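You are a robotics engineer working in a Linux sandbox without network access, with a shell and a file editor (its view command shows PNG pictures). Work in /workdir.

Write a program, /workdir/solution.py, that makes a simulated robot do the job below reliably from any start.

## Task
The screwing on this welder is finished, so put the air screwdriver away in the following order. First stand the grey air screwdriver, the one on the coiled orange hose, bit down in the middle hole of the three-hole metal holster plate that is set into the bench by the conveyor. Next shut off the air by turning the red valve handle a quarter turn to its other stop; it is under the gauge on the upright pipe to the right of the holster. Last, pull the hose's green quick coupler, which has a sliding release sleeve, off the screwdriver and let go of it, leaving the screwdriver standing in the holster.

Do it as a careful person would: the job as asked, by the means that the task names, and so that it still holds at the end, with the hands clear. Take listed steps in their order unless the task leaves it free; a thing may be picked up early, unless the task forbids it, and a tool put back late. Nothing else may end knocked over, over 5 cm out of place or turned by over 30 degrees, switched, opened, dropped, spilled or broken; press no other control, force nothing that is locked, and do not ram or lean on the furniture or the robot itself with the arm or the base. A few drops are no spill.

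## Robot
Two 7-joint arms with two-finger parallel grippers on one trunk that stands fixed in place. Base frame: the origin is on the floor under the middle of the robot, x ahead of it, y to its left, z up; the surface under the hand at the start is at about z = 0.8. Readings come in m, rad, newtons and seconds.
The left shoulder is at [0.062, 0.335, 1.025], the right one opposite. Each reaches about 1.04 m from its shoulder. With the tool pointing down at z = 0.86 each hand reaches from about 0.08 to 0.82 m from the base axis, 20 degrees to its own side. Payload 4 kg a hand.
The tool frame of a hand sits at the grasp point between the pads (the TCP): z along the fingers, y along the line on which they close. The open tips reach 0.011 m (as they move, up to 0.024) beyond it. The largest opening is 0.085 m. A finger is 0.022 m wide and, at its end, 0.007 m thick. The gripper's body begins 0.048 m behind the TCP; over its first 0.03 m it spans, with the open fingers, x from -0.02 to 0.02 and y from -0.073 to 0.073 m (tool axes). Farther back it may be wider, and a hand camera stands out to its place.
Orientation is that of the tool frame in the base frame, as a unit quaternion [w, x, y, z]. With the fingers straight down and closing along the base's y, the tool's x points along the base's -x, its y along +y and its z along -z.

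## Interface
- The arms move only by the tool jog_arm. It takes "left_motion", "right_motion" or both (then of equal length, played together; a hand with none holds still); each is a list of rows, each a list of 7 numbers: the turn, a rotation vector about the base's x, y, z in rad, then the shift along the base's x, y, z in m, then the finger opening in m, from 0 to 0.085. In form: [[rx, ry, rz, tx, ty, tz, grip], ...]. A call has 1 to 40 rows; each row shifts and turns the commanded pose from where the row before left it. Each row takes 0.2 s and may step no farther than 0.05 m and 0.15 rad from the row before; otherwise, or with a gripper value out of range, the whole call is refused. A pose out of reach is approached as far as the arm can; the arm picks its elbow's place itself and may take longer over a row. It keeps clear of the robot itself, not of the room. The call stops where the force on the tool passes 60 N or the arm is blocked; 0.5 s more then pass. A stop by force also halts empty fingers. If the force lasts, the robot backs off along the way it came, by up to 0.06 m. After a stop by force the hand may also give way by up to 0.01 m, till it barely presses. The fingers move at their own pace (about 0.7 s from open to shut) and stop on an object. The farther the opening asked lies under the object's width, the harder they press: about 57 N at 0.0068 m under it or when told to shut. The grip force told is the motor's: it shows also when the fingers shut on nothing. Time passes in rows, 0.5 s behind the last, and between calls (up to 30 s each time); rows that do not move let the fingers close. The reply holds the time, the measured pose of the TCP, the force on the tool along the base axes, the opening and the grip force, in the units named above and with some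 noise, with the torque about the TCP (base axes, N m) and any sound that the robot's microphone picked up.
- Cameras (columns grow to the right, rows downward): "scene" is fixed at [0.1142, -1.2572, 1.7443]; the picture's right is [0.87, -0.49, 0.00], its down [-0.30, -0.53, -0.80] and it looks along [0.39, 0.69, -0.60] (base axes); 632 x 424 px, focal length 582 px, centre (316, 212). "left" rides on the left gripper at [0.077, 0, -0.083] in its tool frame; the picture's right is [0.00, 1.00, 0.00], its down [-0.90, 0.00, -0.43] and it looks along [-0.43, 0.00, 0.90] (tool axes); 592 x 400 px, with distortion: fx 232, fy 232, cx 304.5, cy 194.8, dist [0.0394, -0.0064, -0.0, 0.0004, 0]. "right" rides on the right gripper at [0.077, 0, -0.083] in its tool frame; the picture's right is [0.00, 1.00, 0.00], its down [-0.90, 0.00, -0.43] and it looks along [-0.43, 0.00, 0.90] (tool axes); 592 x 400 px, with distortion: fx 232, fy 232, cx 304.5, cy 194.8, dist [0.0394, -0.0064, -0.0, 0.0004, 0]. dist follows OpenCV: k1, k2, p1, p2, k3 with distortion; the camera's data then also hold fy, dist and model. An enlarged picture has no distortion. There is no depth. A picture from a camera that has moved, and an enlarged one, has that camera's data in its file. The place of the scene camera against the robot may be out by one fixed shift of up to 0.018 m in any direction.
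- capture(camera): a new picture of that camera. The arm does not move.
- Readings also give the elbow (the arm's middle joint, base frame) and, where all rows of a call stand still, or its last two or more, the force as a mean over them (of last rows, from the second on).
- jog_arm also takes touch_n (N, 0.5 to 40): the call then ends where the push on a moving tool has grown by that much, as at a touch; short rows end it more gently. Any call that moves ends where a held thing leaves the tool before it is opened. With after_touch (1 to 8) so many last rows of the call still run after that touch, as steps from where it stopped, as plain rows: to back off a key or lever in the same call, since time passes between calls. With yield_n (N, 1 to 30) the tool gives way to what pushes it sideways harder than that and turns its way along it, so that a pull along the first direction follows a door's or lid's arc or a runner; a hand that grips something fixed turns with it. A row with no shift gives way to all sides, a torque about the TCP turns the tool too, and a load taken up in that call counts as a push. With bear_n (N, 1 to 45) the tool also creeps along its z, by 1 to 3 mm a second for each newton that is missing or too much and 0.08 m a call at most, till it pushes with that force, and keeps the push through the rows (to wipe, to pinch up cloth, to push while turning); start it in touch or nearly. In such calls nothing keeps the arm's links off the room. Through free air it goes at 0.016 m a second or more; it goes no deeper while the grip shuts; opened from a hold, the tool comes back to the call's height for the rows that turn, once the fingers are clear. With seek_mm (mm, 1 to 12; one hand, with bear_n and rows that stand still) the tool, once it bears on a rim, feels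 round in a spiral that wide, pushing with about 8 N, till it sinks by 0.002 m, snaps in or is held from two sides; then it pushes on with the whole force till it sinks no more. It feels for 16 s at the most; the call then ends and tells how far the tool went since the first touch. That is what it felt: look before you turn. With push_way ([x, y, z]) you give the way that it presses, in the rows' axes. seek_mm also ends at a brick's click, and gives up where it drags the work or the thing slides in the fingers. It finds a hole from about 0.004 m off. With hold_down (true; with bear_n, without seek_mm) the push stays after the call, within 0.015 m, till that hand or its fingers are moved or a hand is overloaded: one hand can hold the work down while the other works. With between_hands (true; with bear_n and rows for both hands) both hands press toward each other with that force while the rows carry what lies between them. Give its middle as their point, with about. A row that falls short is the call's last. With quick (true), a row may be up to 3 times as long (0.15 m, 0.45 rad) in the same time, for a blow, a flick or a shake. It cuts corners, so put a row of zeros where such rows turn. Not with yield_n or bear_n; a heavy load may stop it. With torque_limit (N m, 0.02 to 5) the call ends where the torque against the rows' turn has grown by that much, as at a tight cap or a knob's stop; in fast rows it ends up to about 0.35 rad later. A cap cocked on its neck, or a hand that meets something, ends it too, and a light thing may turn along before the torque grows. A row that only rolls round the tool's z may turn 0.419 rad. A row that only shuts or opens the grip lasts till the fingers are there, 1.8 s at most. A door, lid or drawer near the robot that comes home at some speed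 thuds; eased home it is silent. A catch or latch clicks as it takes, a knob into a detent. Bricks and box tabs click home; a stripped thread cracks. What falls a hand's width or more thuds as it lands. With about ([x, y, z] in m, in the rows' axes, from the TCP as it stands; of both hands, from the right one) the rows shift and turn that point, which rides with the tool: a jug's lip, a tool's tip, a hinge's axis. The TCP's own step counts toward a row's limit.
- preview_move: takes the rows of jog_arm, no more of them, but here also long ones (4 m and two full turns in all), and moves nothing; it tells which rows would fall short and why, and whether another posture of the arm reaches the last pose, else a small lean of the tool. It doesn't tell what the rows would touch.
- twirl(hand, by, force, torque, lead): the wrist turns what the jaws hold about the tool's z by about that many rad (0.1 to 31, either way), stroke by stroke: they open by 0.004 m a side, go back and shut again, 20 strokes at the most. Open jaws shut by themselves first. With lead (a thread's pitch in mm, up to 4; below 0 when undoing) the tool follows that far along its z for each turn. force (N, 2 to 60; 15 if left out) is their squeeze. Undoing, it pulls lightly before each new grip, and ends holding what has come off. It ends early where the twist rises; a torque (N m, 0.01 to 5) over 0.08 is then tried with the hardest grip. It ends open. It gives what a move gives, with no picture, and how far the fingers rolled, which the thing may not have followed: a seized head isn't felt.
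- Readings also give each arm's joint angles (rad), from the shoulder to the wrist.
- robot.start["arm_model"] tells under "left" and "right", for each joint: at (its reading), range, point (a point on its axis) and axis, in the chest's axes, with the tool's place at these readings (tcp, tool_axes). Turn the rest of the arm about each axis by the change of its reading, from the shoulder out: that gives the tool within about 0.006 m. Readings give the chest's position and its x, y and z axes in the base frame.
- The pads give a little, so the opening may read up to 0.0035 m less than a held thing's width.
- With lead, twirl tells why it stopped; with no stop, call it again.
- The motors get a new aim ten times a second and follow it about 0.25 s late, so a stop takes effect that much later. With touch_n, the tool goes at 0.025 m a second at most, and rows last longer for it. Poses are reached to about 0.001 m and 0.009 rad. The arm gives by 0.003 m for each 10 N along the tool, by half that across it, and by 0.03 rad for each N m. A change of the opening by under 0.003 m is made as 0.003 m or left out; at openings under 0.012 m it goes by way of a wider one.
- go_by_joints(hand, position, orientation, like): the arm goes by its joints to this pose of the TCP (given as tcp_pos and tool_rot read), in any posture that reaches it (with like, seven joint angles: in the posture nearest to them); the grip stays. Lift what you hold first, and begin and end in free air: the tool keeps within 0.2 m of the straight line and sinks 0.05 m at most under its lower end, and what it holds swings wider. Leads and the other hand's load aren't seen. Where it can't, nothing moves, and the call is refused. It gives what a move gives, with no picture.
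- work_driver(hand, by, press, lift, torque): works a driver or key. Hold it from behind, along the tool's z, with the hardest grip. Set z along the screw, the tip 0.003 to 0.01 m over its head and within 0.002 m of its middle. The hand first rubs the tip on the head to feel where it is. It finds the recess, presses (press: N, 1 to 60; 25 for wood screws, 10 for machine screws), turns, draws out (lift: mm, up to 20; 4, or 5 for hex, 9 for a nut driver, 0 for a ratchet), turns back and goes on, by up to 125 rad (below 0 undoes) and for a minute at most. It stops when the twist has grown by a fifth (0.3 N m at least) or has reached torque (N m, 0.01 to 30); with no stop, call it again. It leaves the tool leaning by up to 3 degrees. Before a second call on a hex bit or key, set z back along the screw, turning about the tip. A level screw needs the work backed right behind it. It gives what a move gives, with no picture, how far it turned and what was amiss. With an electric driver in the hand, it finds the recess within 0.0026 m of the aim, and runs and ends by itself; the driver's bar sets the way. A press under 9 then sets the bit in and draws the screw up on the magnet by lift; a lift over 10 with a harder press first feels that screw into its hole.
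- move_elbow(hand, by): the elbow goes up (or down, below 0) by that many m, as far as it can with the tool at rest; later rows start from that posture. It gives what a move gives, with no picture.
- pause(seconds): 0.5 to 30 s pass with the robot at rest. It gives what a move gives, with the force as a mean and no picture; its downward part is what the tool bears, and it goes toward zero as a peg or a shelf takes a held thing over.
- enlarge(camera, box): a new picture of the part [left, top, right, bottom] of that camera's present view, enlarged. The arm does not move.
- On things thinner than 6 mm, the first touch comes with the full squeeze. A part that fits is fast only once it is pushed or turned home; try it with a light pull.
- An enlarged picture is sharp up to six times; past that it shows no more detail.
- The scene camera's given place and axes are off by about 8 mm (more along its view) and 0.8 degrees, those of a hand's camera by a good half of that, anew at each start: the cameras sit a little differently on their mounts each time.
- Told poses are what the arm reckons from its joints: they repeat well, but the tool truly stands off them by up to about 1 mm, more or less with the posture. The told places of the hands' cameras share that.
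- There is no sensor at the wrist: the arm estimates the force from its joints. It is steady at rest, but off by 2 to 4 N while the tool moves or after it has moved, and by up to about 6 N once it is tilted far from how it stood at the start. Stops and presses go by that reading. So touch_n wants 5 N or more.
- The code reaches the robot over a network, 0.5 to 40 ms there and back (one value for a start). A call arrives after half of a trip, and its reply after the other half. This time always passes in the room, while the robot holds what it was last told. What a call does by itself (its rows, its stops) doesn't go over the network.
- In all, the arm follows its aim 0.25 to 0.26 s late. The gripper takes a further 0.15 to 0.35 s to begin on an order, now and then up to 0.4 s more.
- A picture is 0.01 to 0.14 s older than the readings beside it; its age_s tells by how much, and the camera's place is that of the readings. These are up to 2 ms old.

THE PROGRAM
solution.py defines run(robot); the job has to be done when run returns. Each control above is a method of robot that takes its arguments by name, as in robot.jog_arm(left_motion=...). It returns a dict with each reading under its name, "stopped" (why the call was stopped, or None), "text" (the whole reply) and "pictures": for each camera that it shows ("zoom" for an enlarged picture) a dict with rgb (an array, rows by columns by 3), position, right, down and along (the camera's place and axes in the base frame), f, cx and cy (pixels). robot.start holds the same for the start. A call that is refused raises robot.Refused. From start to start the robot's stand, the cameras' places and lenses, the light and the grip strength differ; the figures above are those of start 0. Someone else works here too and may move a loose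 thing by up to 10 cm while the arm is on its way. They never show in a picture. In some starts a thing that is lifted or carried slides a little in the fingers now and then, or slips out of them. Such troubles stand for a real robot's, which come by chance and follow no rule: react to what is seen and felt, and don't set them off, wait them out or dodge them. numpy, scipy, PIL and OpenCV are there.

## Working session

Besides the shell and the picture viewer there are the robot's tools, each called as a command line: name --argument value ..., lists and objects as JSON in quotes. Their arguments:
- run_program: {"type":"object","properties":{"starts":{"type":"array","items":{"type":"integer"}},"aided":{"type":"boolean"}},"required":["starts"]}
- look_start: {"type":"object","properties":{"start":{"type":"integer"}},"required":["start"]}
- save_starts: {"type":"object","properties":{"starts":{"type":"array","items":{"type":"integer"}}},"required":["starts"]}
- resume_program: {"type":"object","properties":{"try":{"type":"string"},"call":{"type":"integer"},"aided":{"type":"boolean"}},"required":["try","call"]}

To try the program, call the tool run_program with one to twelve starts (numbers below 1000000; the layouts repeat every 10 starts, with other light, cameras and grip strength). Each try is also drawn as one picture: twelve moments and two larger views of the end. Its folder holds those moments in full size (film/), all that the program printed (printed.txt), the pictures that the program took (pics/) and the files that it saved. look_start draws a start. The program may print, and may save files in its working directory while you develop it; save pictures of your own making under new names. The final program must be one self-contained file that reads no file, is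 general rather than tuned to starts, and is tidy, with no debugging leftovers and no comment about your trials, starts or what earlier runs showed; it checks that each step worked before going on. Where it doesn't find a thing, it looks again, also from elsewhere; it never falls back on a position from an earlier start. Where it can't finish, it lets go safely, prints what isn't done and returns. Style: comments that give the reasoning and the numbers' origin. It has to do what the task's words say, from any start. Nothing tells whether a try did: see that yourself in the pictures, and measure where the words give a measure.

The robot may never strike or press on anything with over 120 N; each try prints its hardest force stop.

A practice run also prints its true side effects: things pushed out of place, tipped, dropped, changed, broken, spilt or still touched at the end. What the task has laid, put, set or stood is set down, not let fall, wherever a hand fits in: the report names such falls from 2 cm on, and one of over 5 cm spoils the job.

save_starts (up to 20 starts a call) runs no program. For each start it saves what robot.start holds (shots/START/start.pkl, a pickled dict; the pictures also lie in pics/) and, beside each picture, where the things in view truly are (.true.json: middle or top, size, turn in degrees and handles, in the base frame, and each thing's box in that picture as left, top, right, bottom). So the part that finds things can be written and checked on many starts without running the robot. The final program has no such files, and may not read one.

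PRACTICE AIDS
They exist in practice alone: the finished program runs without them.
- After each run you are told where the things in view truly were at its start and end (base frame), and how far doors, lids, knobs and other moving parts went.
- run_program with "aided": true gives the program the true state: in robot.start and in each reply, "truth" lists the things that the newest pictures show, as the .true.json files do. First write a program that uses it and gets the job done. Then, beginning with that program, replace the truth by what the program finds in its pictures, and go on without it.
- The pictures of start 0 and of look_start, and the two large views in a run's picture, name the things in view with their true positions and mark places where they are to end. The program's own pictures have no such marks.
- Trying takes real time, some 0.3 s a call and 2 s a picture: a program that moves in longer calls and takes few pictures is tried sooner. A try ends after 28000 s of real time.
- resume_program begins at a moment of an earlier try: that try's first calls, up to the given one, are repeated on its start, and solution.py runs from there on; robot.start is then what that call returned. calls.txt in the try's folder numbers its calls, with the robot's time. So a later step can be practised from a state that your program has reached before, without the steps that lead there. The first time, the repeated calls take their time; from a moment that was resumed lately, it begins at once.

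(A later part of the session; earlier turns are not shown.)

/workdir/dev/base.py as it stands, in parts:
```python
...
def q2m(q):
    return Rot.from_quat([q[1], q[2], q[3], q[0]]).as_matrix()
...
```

View /tmp/a.png

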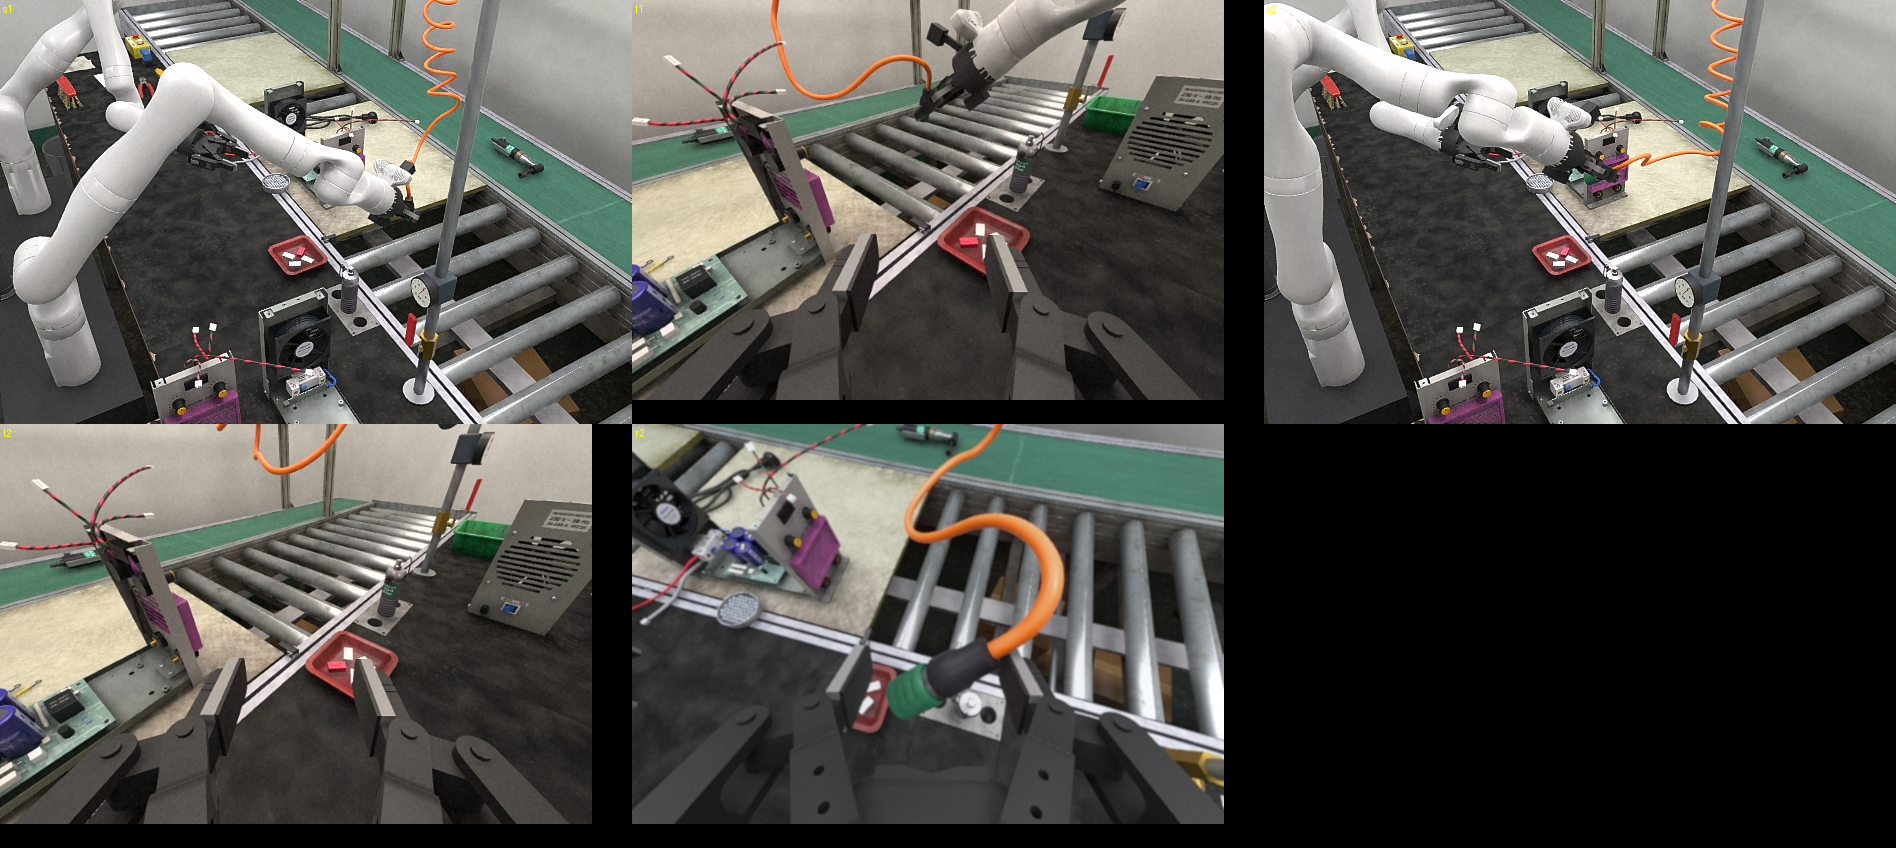

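```bash
cd /workdir; ls; ls dev runs; cat dev/base.py; cat dev/kin.py
```

```text
dev
pics
runs
shots
solution.py
start0
dev:
base.py
clear.py
kin.py
mont.py
pm.py
pr.sh
t1.py

runs:
002_start0
003_start0
004_start0
005_start0
006_start0
007_start0
008_start0
009_start0
import numpy as np, cv2, pickle
from scipy.spatial.transform import Rotation as Rot
np.set_printoptions(precision=4, suppress=True, linewidth=160)

def unit(v):
    v = np.asarray(v, float); return v / np.linalg.norm(v)
def q2m(q):
    return Rot.from_quat([q[1], q[2], q[3], q[0]]).as_matrix()
def m2q(R):
    x, y, z, w = Rot.from_matrix(R).as_quat(); return [float(w), float(x), float(y), float(z)]
def frame(z, y):
    z = unit(z); y = np.asarray(y, float); y = unit(y - z * (y @ z))
    return np.column_stack([np.cross(y, z), y, z])
def rot(axis, deg):
    return Rot.from_rotvec(unit(axis) * np.radians(deg)).as_matrix()
DOWN = frame([0, 0, -1], [0, 1, 0])

class Bot:
    def __init__(s, robot):
        s.r = robot; s.last = robot.start; s.n = 0
        s.grip = {h: min(0.085, s.last[h + '_grip_width']) for h in ('left', 'right')}
    def pose(s, h):
        return np.array(s.last[h + '_tcp_pos']), q2m(s.last[h + '_tool_rot'])
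    def show(s, h, tag=''):
        L = s.last
        print(tag, h, 't', L['time'], 'p', L[h + '_tcp_pos'], 'q', L[h + '_tool_rot'], 'F', L[h + '_contact_force'], 'T', L[h + '_wrist_torque'],
              'w', L[h + '_grip_width'], L[h + '_finger_force'], 'j', L[h + '_joint angles'], 'el', L[h+'_elbow'], 'stop', L['stopped'])
        extra = [l for l in L['text'].split('\n') if not l.startswith(('time', 'left_', 'right_', 'chest')) and 'allow a turn' not in l]
        if extra: print('   ', extra)
    def jog(s, h, rows, **kw):
        s.last = s.r.jog_arm(**{h + '_motion': [[float(v) for v in r] for r in rows]}, **kw)
        s.grip[h] = rows[-1][6]
        return s.last
    def rows(s, h, p, R=None, grip=None, step=0.04, turn=0.12):
        p0, R0 = s.pose(h)
        d = np.asarray(p) - p0
        w = np.zeros(3) if R is None else Rot.from_matrix(R @ R0.T).as_rotvec()
        n = max(1, int(np.ceil(max(np.linalg.norm(d) / step, np.linalg.norm(w) / turn))))
        g = s.grip[h] if grip is None else grip
        return [[*(w / n), *(d / n), g]] * n
    def move(s, h, p, R=None, grip=None, step=0.04, turn=0.12, tag='move', **kw):
        rows = s.rows(h, p, R, grip, step, turn)
        for i in range(0, len(rows), 40):
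            s.jog(h, rows[i:i + 40], **kw)
            if s.last['stopped']: break
        s.show(h, tag)
        return s.last
    def set_grip(s, h, g):
        s.jog(h, [[0, 0, 0, 0, 0, 0, g]] * 2); s.show(h, 'grip')
    def snap(s, cam, name, box=None):
        r = s.r.capture(camera=cam) if box is None else s.r.enlarge(camera=cam, box=[int(b) for b in box])
        pic = r['pictures'].get('zoom' if box is not None else cam)
        pickle.dump({**pic, 'truth': r.get('truth')}, open(name + '.pkl', 'wb'))
        return pic

def project(pic, P):
    d = np.atleast_2d(P) - pic['position']
    z = d @ pic['along']; x = d @ pic['right'] / z; y = d @ pic['down'] / z
    if pic.get('dist') is not None:
        k1, k2, p1, p2, k3 = pic['dist']; r2 = x * x + y * y
        g = 1 + k1 * r2 + k2 * r2 ** 2 + k3 * r2 ** 3
        x, y = x * g + 2 * p1 * x * y + p2 * (r2 + 2 * x * x), y * g + p1 * (r2 + 2 * y * y) + 2 * p2 * x * y
    return np.column_stack([pic['cx'] + pic['f'] * x, pic['cy'] + pic.get('fy', pic['f']) * y])
def box_at(pic, P, hw, hh=None):
    u, v = project(pic, P)[0]; hh = hh or hw * 0.675
    H, W = pic['rgb'].shape[:2]
    return [max(0, u - hw), max(0, v - hh), min(W, u + hw), min(H, v + hh)]
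def aim(az,dip):
    a,d=np.radians([az,dip])
    z=np.array([np.cos(a)*np.cos(d),np.sin(a)*np.cos(d),-np.sin(d)])
    return frame(z,[np.sin(a),-np.cos(a),0])
def tr(r,*names):
    for t in r.get('truth') or []:
        if t['name'] in names: print('   TRUTH',{k:v for k,v in t.items() if k not in('box','size','shut_open','moves')})
UP=np.array([0,0,1.])
import sys; sys.path.insert(0,'/workdir/dev')
from base import *
from scipy.optimize import least_squares
S0=pickle.load(open('/workdir/shots/0/start.pkl','rb'))
CH=np.array(S0['chest position'])
def fk(h,q,pts=False):
    m=S0['arm_model'][h]
    R=np.eye(3); t=np.zeros(3); P=[]
    for i in range(7):
        p=np.array(m['point'][i]); a=unit(m['axis'][i])
        P.append(R@p+t+CH)
        Ri=Rot.from_rotvec(a*(q[i]-m['at'][i])).as_matrix()
        t=R@(p-Ri@p)+t; R=R@Ri
    tcp=R@np.array(m['tcp'])+t+CH; Rt=R@np.array(m['tool_axes']).T
    return (tcp,Rt,P) if pts else (tcp,Rt)
def ik(h,p,R,q0,w=0.02):
    rg=np.array(S0['arm_model'][h]['range'])
    q0=np.clip(q0,rg[:,0]+1e-3,rg[:,1]-1e-3)
    def f(q):
        t,Rt=fk(h,q)
        return np.r_[(t-p)*10,Rot.from_matrix(Rt@R.T).as_rotvec()*2,w*(q-q0)]
    r=least_squares(f,q0,bounds=(rg[:,0],rg[:,1]))
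    t,Rt,P=fk(h,r.x,True)
    return r.x,np.linalg.norm(t-p),np.linalg.norm(Rot.from_matrix(Rt@R.T).as_rotvec()),P[3],P[5]
def aim(az,dip):
    """tool pointing at azimuth az, dip degrees below level, camera on top"""
    a,d=np.radians([az,dip])
    z=np.array([np.cos(a)*np.cos(d),np.sin(a)*np.cos(d),-np.sin(d)])
    return frame(z,[np.sin(a),-np.cos(a),0])
if __name__=='__main__':
    for h in ['left','right']:
        print(h,fk(h,np.zeros(7),True))
    print(aim(0,0))
    q0=np.array([0,0.3,0,1.3,0,1.2,0])
    for nm,p,R in [('ready',[0.5,-0.33,1.2],aim(0,65)),('ready2',[0.42,-0.33,1.2],aim(0,90)),
        ('grasp',[0.748,-0.2,0.829],aim(-67,115)),('pre',[0.77,-0.25,0.95],aim(-67,115)),('pre2',[0.70,-0.25,1.05],aim(-67,100)),
        ('place',[0.62,-0.495,0.855],aim(-67,25)),('place90',[0.62,-0.495,0.855],aim(-90,25)),('placeup',[0.62,-0.495,1.0],aim(-90,25)),('placeup',[0.62,-0.495,1.0],aim(-20,25)),
        ('cpl',[0.62,-0.495,0.927],aim(0,20)),('valve0',[0.581,-0.68,0.94],aim(-90,0)),('valve1',[0.581,-0.68,0.94],aim(-70,30))]:
        print(nm,*ik('right',np.array(p),R,q0))
    for az in [-56,-65,-72,-78]:
        for dip in [10,20]:
            print(az,dip,*ik('left',np.array([0.62,-0.495,0.85])-0.01*aim(az,dip)[:,2],aim(az,dip),np.array([0.8,1.2,0,0.7,0,0.2,0])))
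```

```bash
cd /workdir; cat dev/clear.py dev/pm.py dev/mont.py dev/pr.sh; sed -n '/^def run/,$p' solution.py; ls runs/009_start0 runs/009_start0/film; cat runs/009_start0/calls.txt | tail -20 | cut -c1-200
```

```text
import sys; sys.path.insert(0,'/workdir/dev')
from kin import *
from scipy.spatial import cKDTree
def box(c,hs,R=np.eye(3),d=0.004):
    g=[np.linspace(-h,h,max(2,int(2*h/d)+1)) for h in hs]
    P=np.array(np.meshgrid(*g)).reshape(3,-1).T
    P=P[(np.abs(np.abs(P)-hs)<1e-9).any(1)]
    return P@R.T+c
def cyl(z0,z1,r,d=0.005):
    return np.array([[r*np.cos(a),r*np.sin(a),z] for z in np.arange(z0,z1,d) for a in np.arange(0,6.283,d/r)])
def hand(w):
    P=[]
    for s in (1,-1):
        P.append(box([0,s*(w/2+0.0035),0.002],[0.011,0.0035,0.019]))
        P.append(box([0,s*(w/2+0.016),-0.024],[0.0135,0.016,0.010]))
        o=0.062+w*0.13
        for k in np.linspace(0,1,8):
            P.append(box([0,s*((w/2+0.026)*(1-k)+k*(o-0.006)),-0.027-0.042*k],[0.0135,0.006,0.006]))
        P.append(box([0,s*0.018,-0.06],[0.02,0.018,0.018]))
        P.append(box([0,s*o/2,-0.078],[0.01,o/2-0.004,0.008]))
    P.append(cyl(-0.31,-0.078,0.043))
    P.append(box([0.083,0,-0.096],[0.0135,0.0135,0.0135],rot([0,1,0],-25)))
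    P.append(box([0.06,0,-0.15],[0.027,0.045,0.015]))
    P.append(box([-0.05,0,-0.098],[0.011,0.02,0.023]))
    return np.vstack(P)

def torque(h,q,F):
    t,R,P=fk(h,q,True); J=np.array([(fk(h,q+1e-5*e)[0]-t)/1e-5 for e in np.eye(7)])
    return J@F
if __name__=='__main__':
    A=np.array([0.62,-0.495,0])
    ch=box([0.428,-0.615,0.91],[0.063,0.021,0.111],d=0.006); T=cKDTree(ch)
    for la,ld,lz in [(-73,15,0.853),(-73,13,0.86),(-65,15,0.853)]:
        RL=aim(la,ld); L=hand(0.036)@RL.T+A+[0,0,lz]-0.011*RL[:,2]; TL=cKDTree(L)
        print('left',la,ld,lz,'low %.3f'%L[:,2].min())
        for ra in (-10,3,10,20,30):
            out=[]
            for rd in (15,35,45,55,60):
                R=aim(ra,rd); P=hand(0.025)@R.T+A+[0,0,0.925]-0.013*R[:,2]
                out.append('%2d: %.3f/%.3f ch %.3f'%(rd,TL.query(P)[0].min(),TL.query(P+[0,0,0.025])[0].min(),T.query(P)[0].min()))
            print('    right',ra,' | '.join(out))
    print(torque('right',np.array([-0.508,0.67,0.155,2.299,0.742,-1.162,-0.204]),np.array([-8.4,0,19.6])))
    print(torque('right',np.array([-0.276,0.759,-0.117,1.491,1.454,1.251,-2.189]),np.array([3,-20,14])))
    for dy in (0,0.1):
      for rd in (35,45,55):
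        R=aim(10,rd)
        for q0 in ([-0.6,0.5,0,2.0,0.5,-0.7,0],[0,0.6,0.5,2.0,1.5,-0.7,-1],[-0.9,0.7,-0.7,2.0,0,-0.7,1],[-0.3,0.5,0,2,1.5,0.5,-1.5]):
            q=ik('right',A+[0,dy,0.925]-0.013*R[:,2],R,np.array(q0))
            print(dy,rd,q[0].round(2),q[3].round(2),'tau/N',torque('right',q[0],np.array([0,0,1.])).round(3))
import sys,pickle
from PIL import Image, ImageDraw
d=sys.argv[1]; cols=int(sys.argv[2]); fs=sys.argv[3:]
ims=[Image.fromarray(pickle.load(open(f'{d}/{f}.pkl','rb'))['rgb']) for f in fs]
for i,f in zip(ims,fs): ImageDraw.Draw(i).text((3,3),f,fill=(255,255,0))
w=max(i.width for i in ims); h=max(i.height for i in ims)
rows=(len(ims)+cols-1)//cols
M=Image.new('RGB',(w*cols,h*rows))
for k,i in enumerate(ims): M.paste(i,(w*(k%cols),h*(k//cols)))
M.save('/tmp/a.png')
import sys
from PIL import Image
out=sys.argv[1]; cols=int(sys.argv[2]); fs=sys.argv[3:]
ims=[Image.open(f).convert('RGB') for f in fs]
w=max(i.width for i in ims); h=max(i.height for i in ims)
rows=(len(ims)+cols-1)//cols
M=Image.new('RGB',(w*cols,h*rows))
for k,i in enumerate(ims): M.paste(i,(w*(k%cols),h*(k//cols)))
M.save(out)
#!/bin/bash
sed -E "s/ q \[[^]]*\]//; s/ j \[[^]]*\]//; s/ el \[[^]]*\]//; s/'handles': \[\[[^]]*\]\], //; s/'foot_top_z': \[[^]]*\]//; s/'//g; s/ stop None//" $1/printed.txt | cut -c1-${2:-260}
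def run(robot):
    b = Bot(robot)
    h = 'right'; L = 'left'
    b.grip[h] = 0
    RL = aim(-73, 15); zl = RL[:, 2]; G = np.array([0.621, -0.495, 0.853])
    b.jog(L, [[0, 0, 0, 0, 0, 0.006, 0.0], [0] * 7]); b.show(L)
    b.set_grip(L, 0.056)
    b.move(L, G - 0.12 * zl, RL)
    b.move(L, [0.53, -0.1, 1.0], aim(-50, 10))
    p, R = b.pose(h)
    b.move(h, [0.72, -0.47, 1.0], R)
    b.last = robot.pause(seconds=1); b.show(h)
    b.move(h, [0.82, -0.42, 0.95], aim(15, 40))
    b.last = robot.pause(seconds=1); b.show(h)
    b.snap('scene', 's1'); b.snap(L, 'l1')
    b.set_grip(h, 0.07)
    for i in range(6):
        r = robot.capture(camera='scene'); tr(r, 'green quick coupler')
        b.last = robot.pause(seconds=0.5 + i); b.show(h)
        if i == 1:
            b.move(h, [0.6, -0.45, 1.15])
    b.snap('scene', 's2'); b.snap(L, 'l2'); b.snap(h, 'r2')
runs/009_start0:
calls.txt
film
film.png
l1.pkl
l2.pkl
pics
printed.txt
r2.pkl
s1.pkl
s2.pkl
solution.py

runs/009_start0/film:
00_82s.png
01_93s.png
02_110s.png
03_117s.png
04_124s.png
05_139s.png
06_141s.png
07_146s.png
08_149s.png
09_153s.png
10_164s.png
11_164s.png
116 139.3 s pause
117 139.3 s capture
118 139.3 s capture
119 141.0 s jog_arm
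120 141.0 s capture
121 142.0 s pause
122 142.0 s capture
123 144.0 s pause
124 146.1 s jog_arm
125 146.1 s capture
126 149.1 s pause
127 149.1 s capture
128 153.2 s pause
129 153.2 s capture
130 158.2 s pause
131 158.2 s capture
132 164.2 s pause
133 164.2 s capture
134 164.2 s capture
135 164.2 s capture
```

View /workdir/runs/009_start0/film.png

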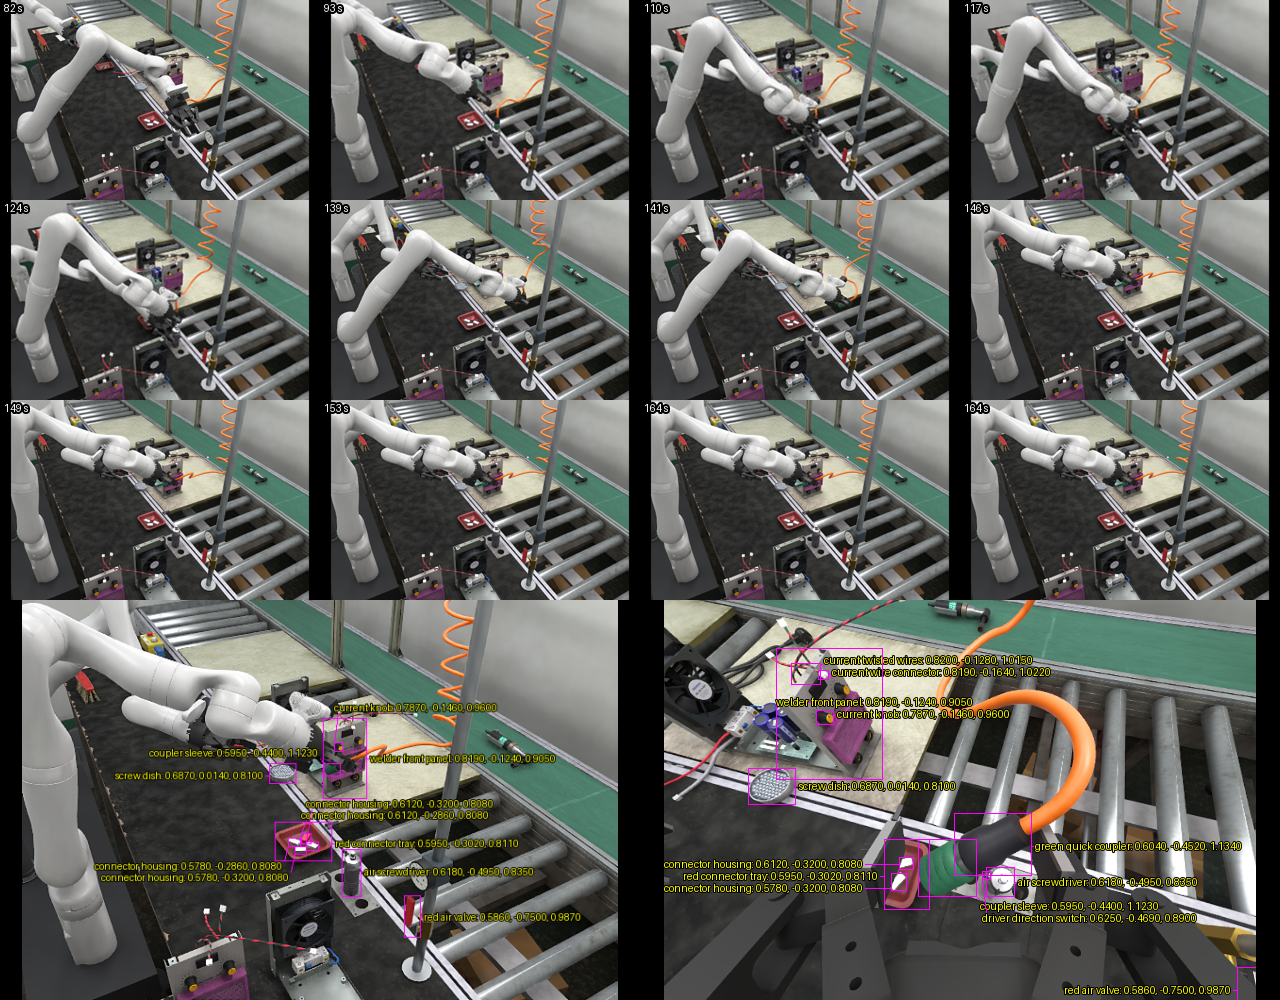

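```bash
cd /workdir; dev/pr.sh runs/009_start0; python3 dev/pm.py runs/009_start0 3 s1 l1 s2 l2 r2; cat runs/008_start0/calls.txt | tail -50 | tr '\n' ';'
```

```text
 left t 125.6 p [0.6198, -0.4845, 0.8538] F [2.3, -3.2, -0.4] T [0.68, -0.27, 0.21] w 0.0356 56.4
grip left t 128.1 p [0.6199, -0.4846, 0.8536] F [-1.4, -0.8, 1.2] T [0.73, -0.18, 0.12] w 0.056 0.1
move left t 129.5 p [0.5857, -0.3843, 0.884] F [-1.1, -1.9, -0.4] T [0.4, -0.13, 0.1] w 0.056 0.1
move left t 132.4 p [0.5288, -0.1009, 1.0004] F [-0.1, 0.0, -0.1] T [0.19, -0.27, -0.03] w 0.056 0.0
move right t 134.2 p [0.72, -0.4717, 1.001] F [1.4, -0.3, -1.8] T [0.01, -0.05, -0.05] w 0.0244 56.9
 right t 135.7 p [0.72, -0.4715, 1.0005] F [1.4, -0.3, -1.8] T [0.01, -0.06, -0.04] w 0.0244 56.6
move right t 137.8 p [0.8212, -0.4181, 0.949] F [0.6, 0.6, -1.1] T [-0.12, -0.2, -0.02] w 0.0244 56.6
 right t 139.3 p [0.8212, -0.4185, 0.9495] F [0.4, 0.6, -1.2] T [-0.12, -0.22, -0.02] w 0.0244 56.6
grip right t 141.0 p [0.8212, -0.4185, 0.9494] F [0.0, 0.7, -0.5] T [-0.12, -0.25, -0.07] w 0.0709 0.1
   TRUTH {name: green quick coupler, centre: [0.826, -0.424, 0.929], yaw: 80.0, tilt: 48, }
 right t 142.0 p [0.8212, -0.4185, 0.9495] F [0.0, 0.6, -0.5] T [-0.12, -0.24, -0.06] w 0.0709 0.1
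   TRUTH {name: green quick coupler, centre: [0.827, -0.423, 0.929], yaw: 77.0, tilt: 49, }
 right t 144.0 p [0.8212, -0.4185, 0.9495] F [-0.1, 0.7, -0.5] T [-0.12, -0.26, -0.06] w 0.0709 0.0
move right t 146.1 p [0.5989, -0.4498, 1.1507] F [0.6, -0.1, -3.7] T [-0.01, -0.32, -0.13] w 0.0709 0.0
   TRUTH {name: green quick coupler, centre: [0.603, -0.452, 1.134], yaw: 42.0, tilt: 55, }
 right t 149.1 p [0.5993, -0.4497, 1.1507] F [0.6, -1.5, -3.4] T [0.14, -0.3, 0.01] w 0.0709 0.1
   TRUTH {name: green quick coupler, centre: [0.604, -0.452, 1.134], yaw: 41.0, tilt: 55, }
 right t 153.2 p [0.5993, -0.4497, 1.1507] F [0.5, -1.5, -3.4] T [0.13, -0.31, 0.0] w 0.0709 0.1
   TRUTH {name: green quick coupler, centre: [0.604, -0.452, 1.134], yaw: 41.0, tilt: 55, }
 right t 158.2 p [0.5993, -0.4497, 1.1507] F [0.6, -1.4, -3.4] T [0.13, -0.31, -0.01] w 0.0709 0.0
   TRUTH {name: green quick coupler, centre: [0.604, -0.452, 1.134], yaw: 41.0, tilt: 55, }
 right t 164.2 p [0.5993, -0.4497, 1.1507] F [0.5, -1.5, -3.4] T [0.13, -0.31, 0.01] w 0.0709 0.1
59 75.0 s capture;60 76.5 s jog_arm;61 78.4 s jog_arm;62 78.4 s capture;63 81.9 s pause;64 81.9 s capture;65 81.9 s capture;66 81.9 s enlarge;67 83.2 s jog_arm;68 85.2 s jog_arm;69 93.0 s go_by_joints;70 94.5 s jog_arm;71 94.5 s capture;72 95.8 s jog_arm;73 95.8 s capture;74 97.5 s jog_arm;75 97.5 s capture;76 97.5 s capture;77 103.9 s go_by_joints;78 105.9 s jog_arm;79 110.0 s jog_arm;80 110.0 s capture;81 112.2 s jog_arm;82 112.2 s capture;83 112.2 s enlarge;84 113.3 s jog_arm;85 114.5 s jog_arm;86 114.5 s capture;87 115.6 s jog_arm;88 115.6 s capture;89 116.7 s jog_arm;90 116.7 s capture;91 117.8 s jog_arm;92 117.8 s capture;93 118.9 s jog_arm;94 118.9 s capture;95 120.0 s jog_arm;96 120.0 s capture;97 121.1 s jog_arm;98 121.1 s capture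;99 122.4 s jog_arm;100 122.4 s capture;101 123.5 s jog_arm;102 123.5 s capture;103 124.6 s jog_arm;104 124.6 s capture;105 124.6 s capture;106 124.6 s capture;107 124.7 s capture;108 124.7 s enlarge;
```

View /tmp/a.png

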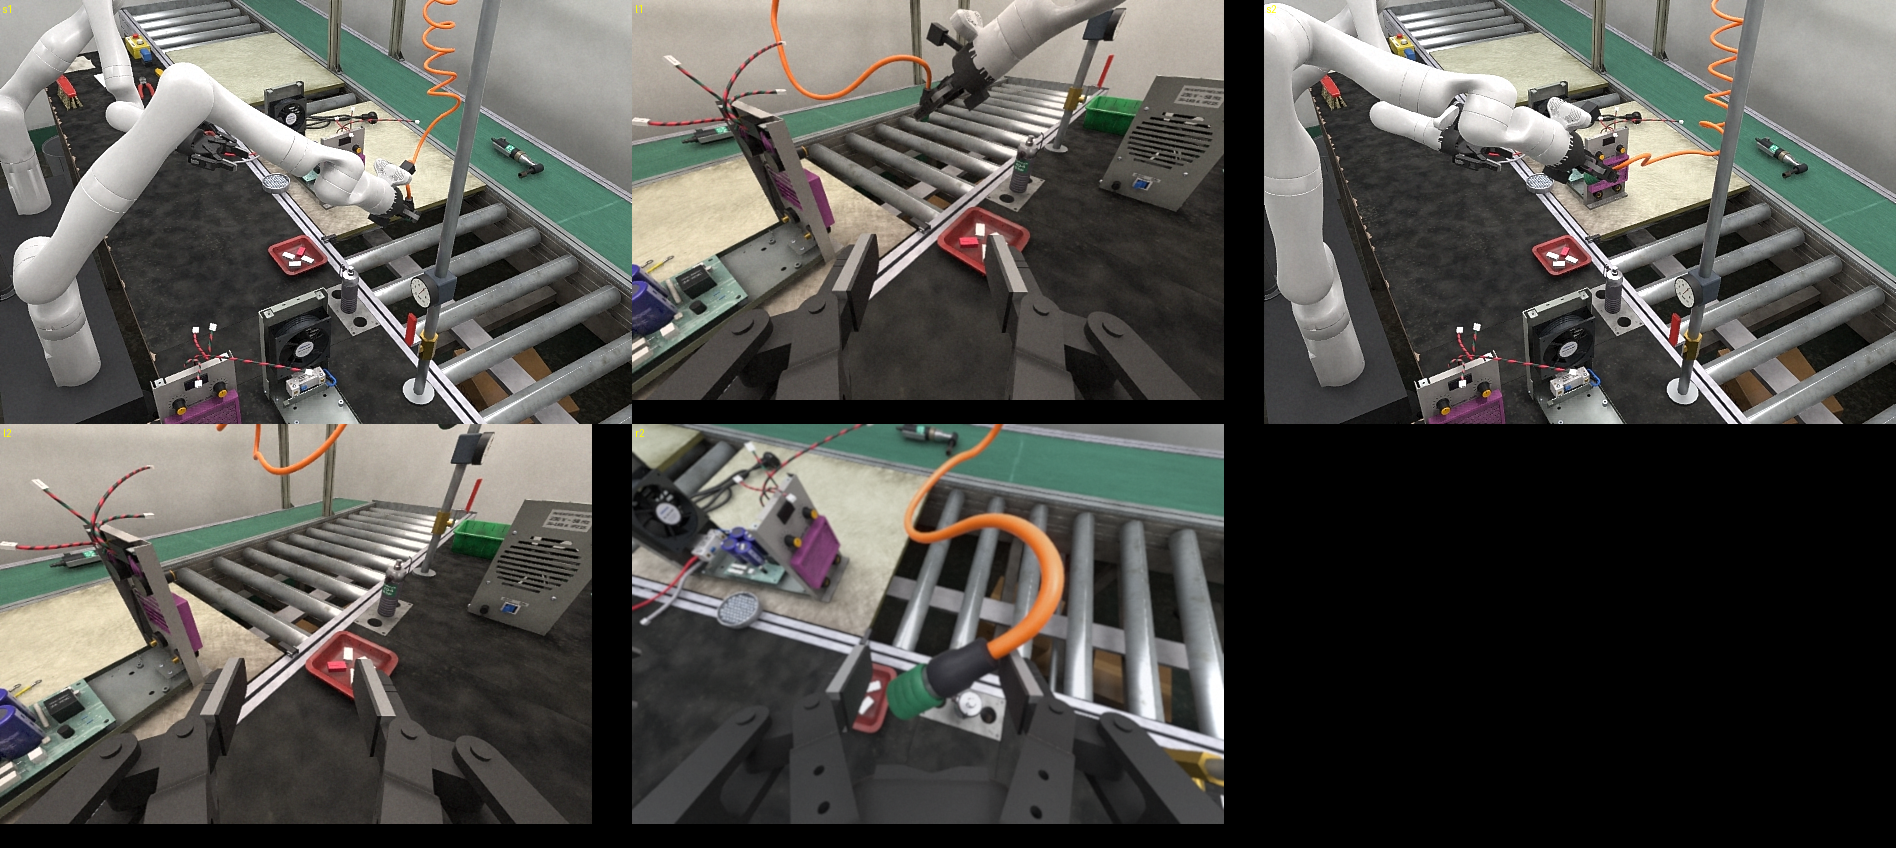

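```bash
cd /workdir; cat > dev/t2.py <<'E'
import sys; sys.path.insert(0,'/workdir/dev')
from base import *
from PIL import Image
ims=[]
for s in range(20):
    S=pickle.load(open(f'/workdir/shots/{s}/start.pkl','rb'))
    for h in ['right']:
        p=S['pictures'][h]; R=q2m(S[h+'_tool_rot']); t=np.array(S[h+'_tcp_pos'])
        print(s,h,R.T@(p['position']-t),R.T@p['along'],R.T@p['right'],p['f'],p['fy'],p['cx'],p['cy'],p['dist'][:2],S[h+'_grip_width'])
        if s<12: ims.append(p['rgb'][190:400,60:540])
M=np.vstack([np.hstack(ims[i:i+3]) for i in range(0,12,3)])
Image.fromarray(np.clip((M/255.)**0.7*255,0,255).astype('u1')).save('/tmp/a.png')
E
python3 dev/t2.py
```

```text
0 right [ 0.0782  0.0002 -0.0832] [-0.4295  0.      0.903 ] [-0.0014  1.     -0.0007] 232.0 232.0 304.5 194.8 [ 0.0394 -0.0064] 0.0852
1 right [ 0.0763 -0.0008 -0.083 ] [-0.4302 -0.0006  0.9028] [0.     1.     0.0006] 232.0 232.0 304.5 194.8 [ 0.0394 -0.0064] 0.0852
2 right [ 0.0775 -0.0011 -0.083 ] [-0.4298  0.0007  0.9029] [ 0.0001  1.     -0.0007] 232.0 232.0 304.5 194.8 [ 0.0394 -0.0064] 0.0852
3 right [ 0.0767 -0.0013 -0.0833] [-0.4308 -0.0012  0.9025] [-0.0002  1.      0.0013] 232.0 232.0 304.5 194.8 [ 0.0394 -0.0064] 0.0853
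4 right [ 0.0767 -0.0008 -0.0832] [-0.4299  0.0009  0.9028] [ 0.0009  1.     -0.0006] 232.0 232.0 304.5 194.8 [ 0.0394 -0.0064] 0.0853
5 right [ 0.0782  0.0005 -0.0829] [-0.4308 -0.0001  0.9024] [0.0003 1.     0.0002] 232.0 232.0 304.5 194.8 [ 0.0394 -0.0064] 0.0851
6 right [ 0.0758 -0.0007 -0.083 ] [-0.4308 -0.0009  0.9024] [-0.0005  1.      0.0006] 232.0 232.0 304.5 194.8 [ 0.0394 -0.0064] 0.0851
7 right [ 0.0774 -0.0014 -0.0832] [-0.4307 -0.0008  0.9025] [-0.0003  1.      0.0008] 232.0 232.0 304.5 194.8 [ 0.0394 -0.0064] 0.0853
8 right [ 0.0757  0.     -0.0832] [-0.4302  0.0003  0.9027] [ 0.0003  1.     -0.0001] 232.0 232.0 304.5 194.8 [ 0.0394 -0.0064] 0.0851
9 right [ 0.0758 -0.0009 -0.0831] [-0.4298  0.      0.9029] [ 0.0001  1.     -0.    ] 232.0 232.0 304.5 194.8 [ 0.0394 -0.0064] 0.0852
10 right [ 0.0777  0.0005 -0.0826] [-0.4297 -0.0001  0.903 ] [0.0002 1.     0.0001] 232.0 232.0 304.5 194.8 [ 0.0394 -0.0064] 0.0853
11 right [ 0.0767  0.0009 -0.0833] [-0.4294 -0.0005  0.9031] [0.0005 1.     0.0008] 232.0 232.0 304.5 194.8 [ 0.0394 -0.0064] 0.0851
12 right [ 0.0779  0.0009 -0.0831] [-0.4302  0.0005  0.9027] [-0.0001  1.     -0.0006] 232.0 232.0 304.5 194.8 [ 0.0394 -0.0064] 0.0851
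13 right [ 0.0774 -0.0009 -0.0833] [-0.4307  0.0005  0.9025] [ 0.0012  1.     -0.0001] 232.0 232.0 304.5 194.8 [ 0.0394 -0.0064] 0.0851
14 right [ 0.0781  0.0005 -0.0832] [-0.4281 -0.0006  0.9037] [0.0012 1.     0.0013] 232.0 232.0 304.5 194.8 [ 0.0394 -0.0064] 0.0853
15 right [ 0.0757  0.0005 -0.0832] [-0.432  -0.0001  0.9019] [-0.0005  1.     -0.0002] 232.0 232.0 304.5 194.8 [ 0.0394 -0.0064] 0.0852
16 right [ 0.0762 -0.0009 -0.0834] [-0.4298  0.0005  0.9029] [0.0018 1.     0.0003] 232.0 232.0 304.5 194.8 [ 0.0394 -0.0064] 0.0853
17 right [ 0.0763  0.0001 -0.0828] [-0.4307 -0.0006  0.9025] [0.0002 1.     0.0009] 232.0 232.0 304.5 194.8 [ 0.0394 -0.0064] 0.0852
18 right [ 0.0771  0.0016 -0.083 ] [-0.4294  0.0002  0.9031] [-0.001   1.     -0.0007] 232.0 232.0 304.5 194.8 [ 0.0394 -0.0064] 0.0853
19 right [ 0.0775  0.001  -0.0831] [-0.4308 -0.0005  0.9024] [0.0022 1.     0.0018] 232.0 232.0 304.5 194.8 [ 0.0394 -0.0064] 0.0852
```

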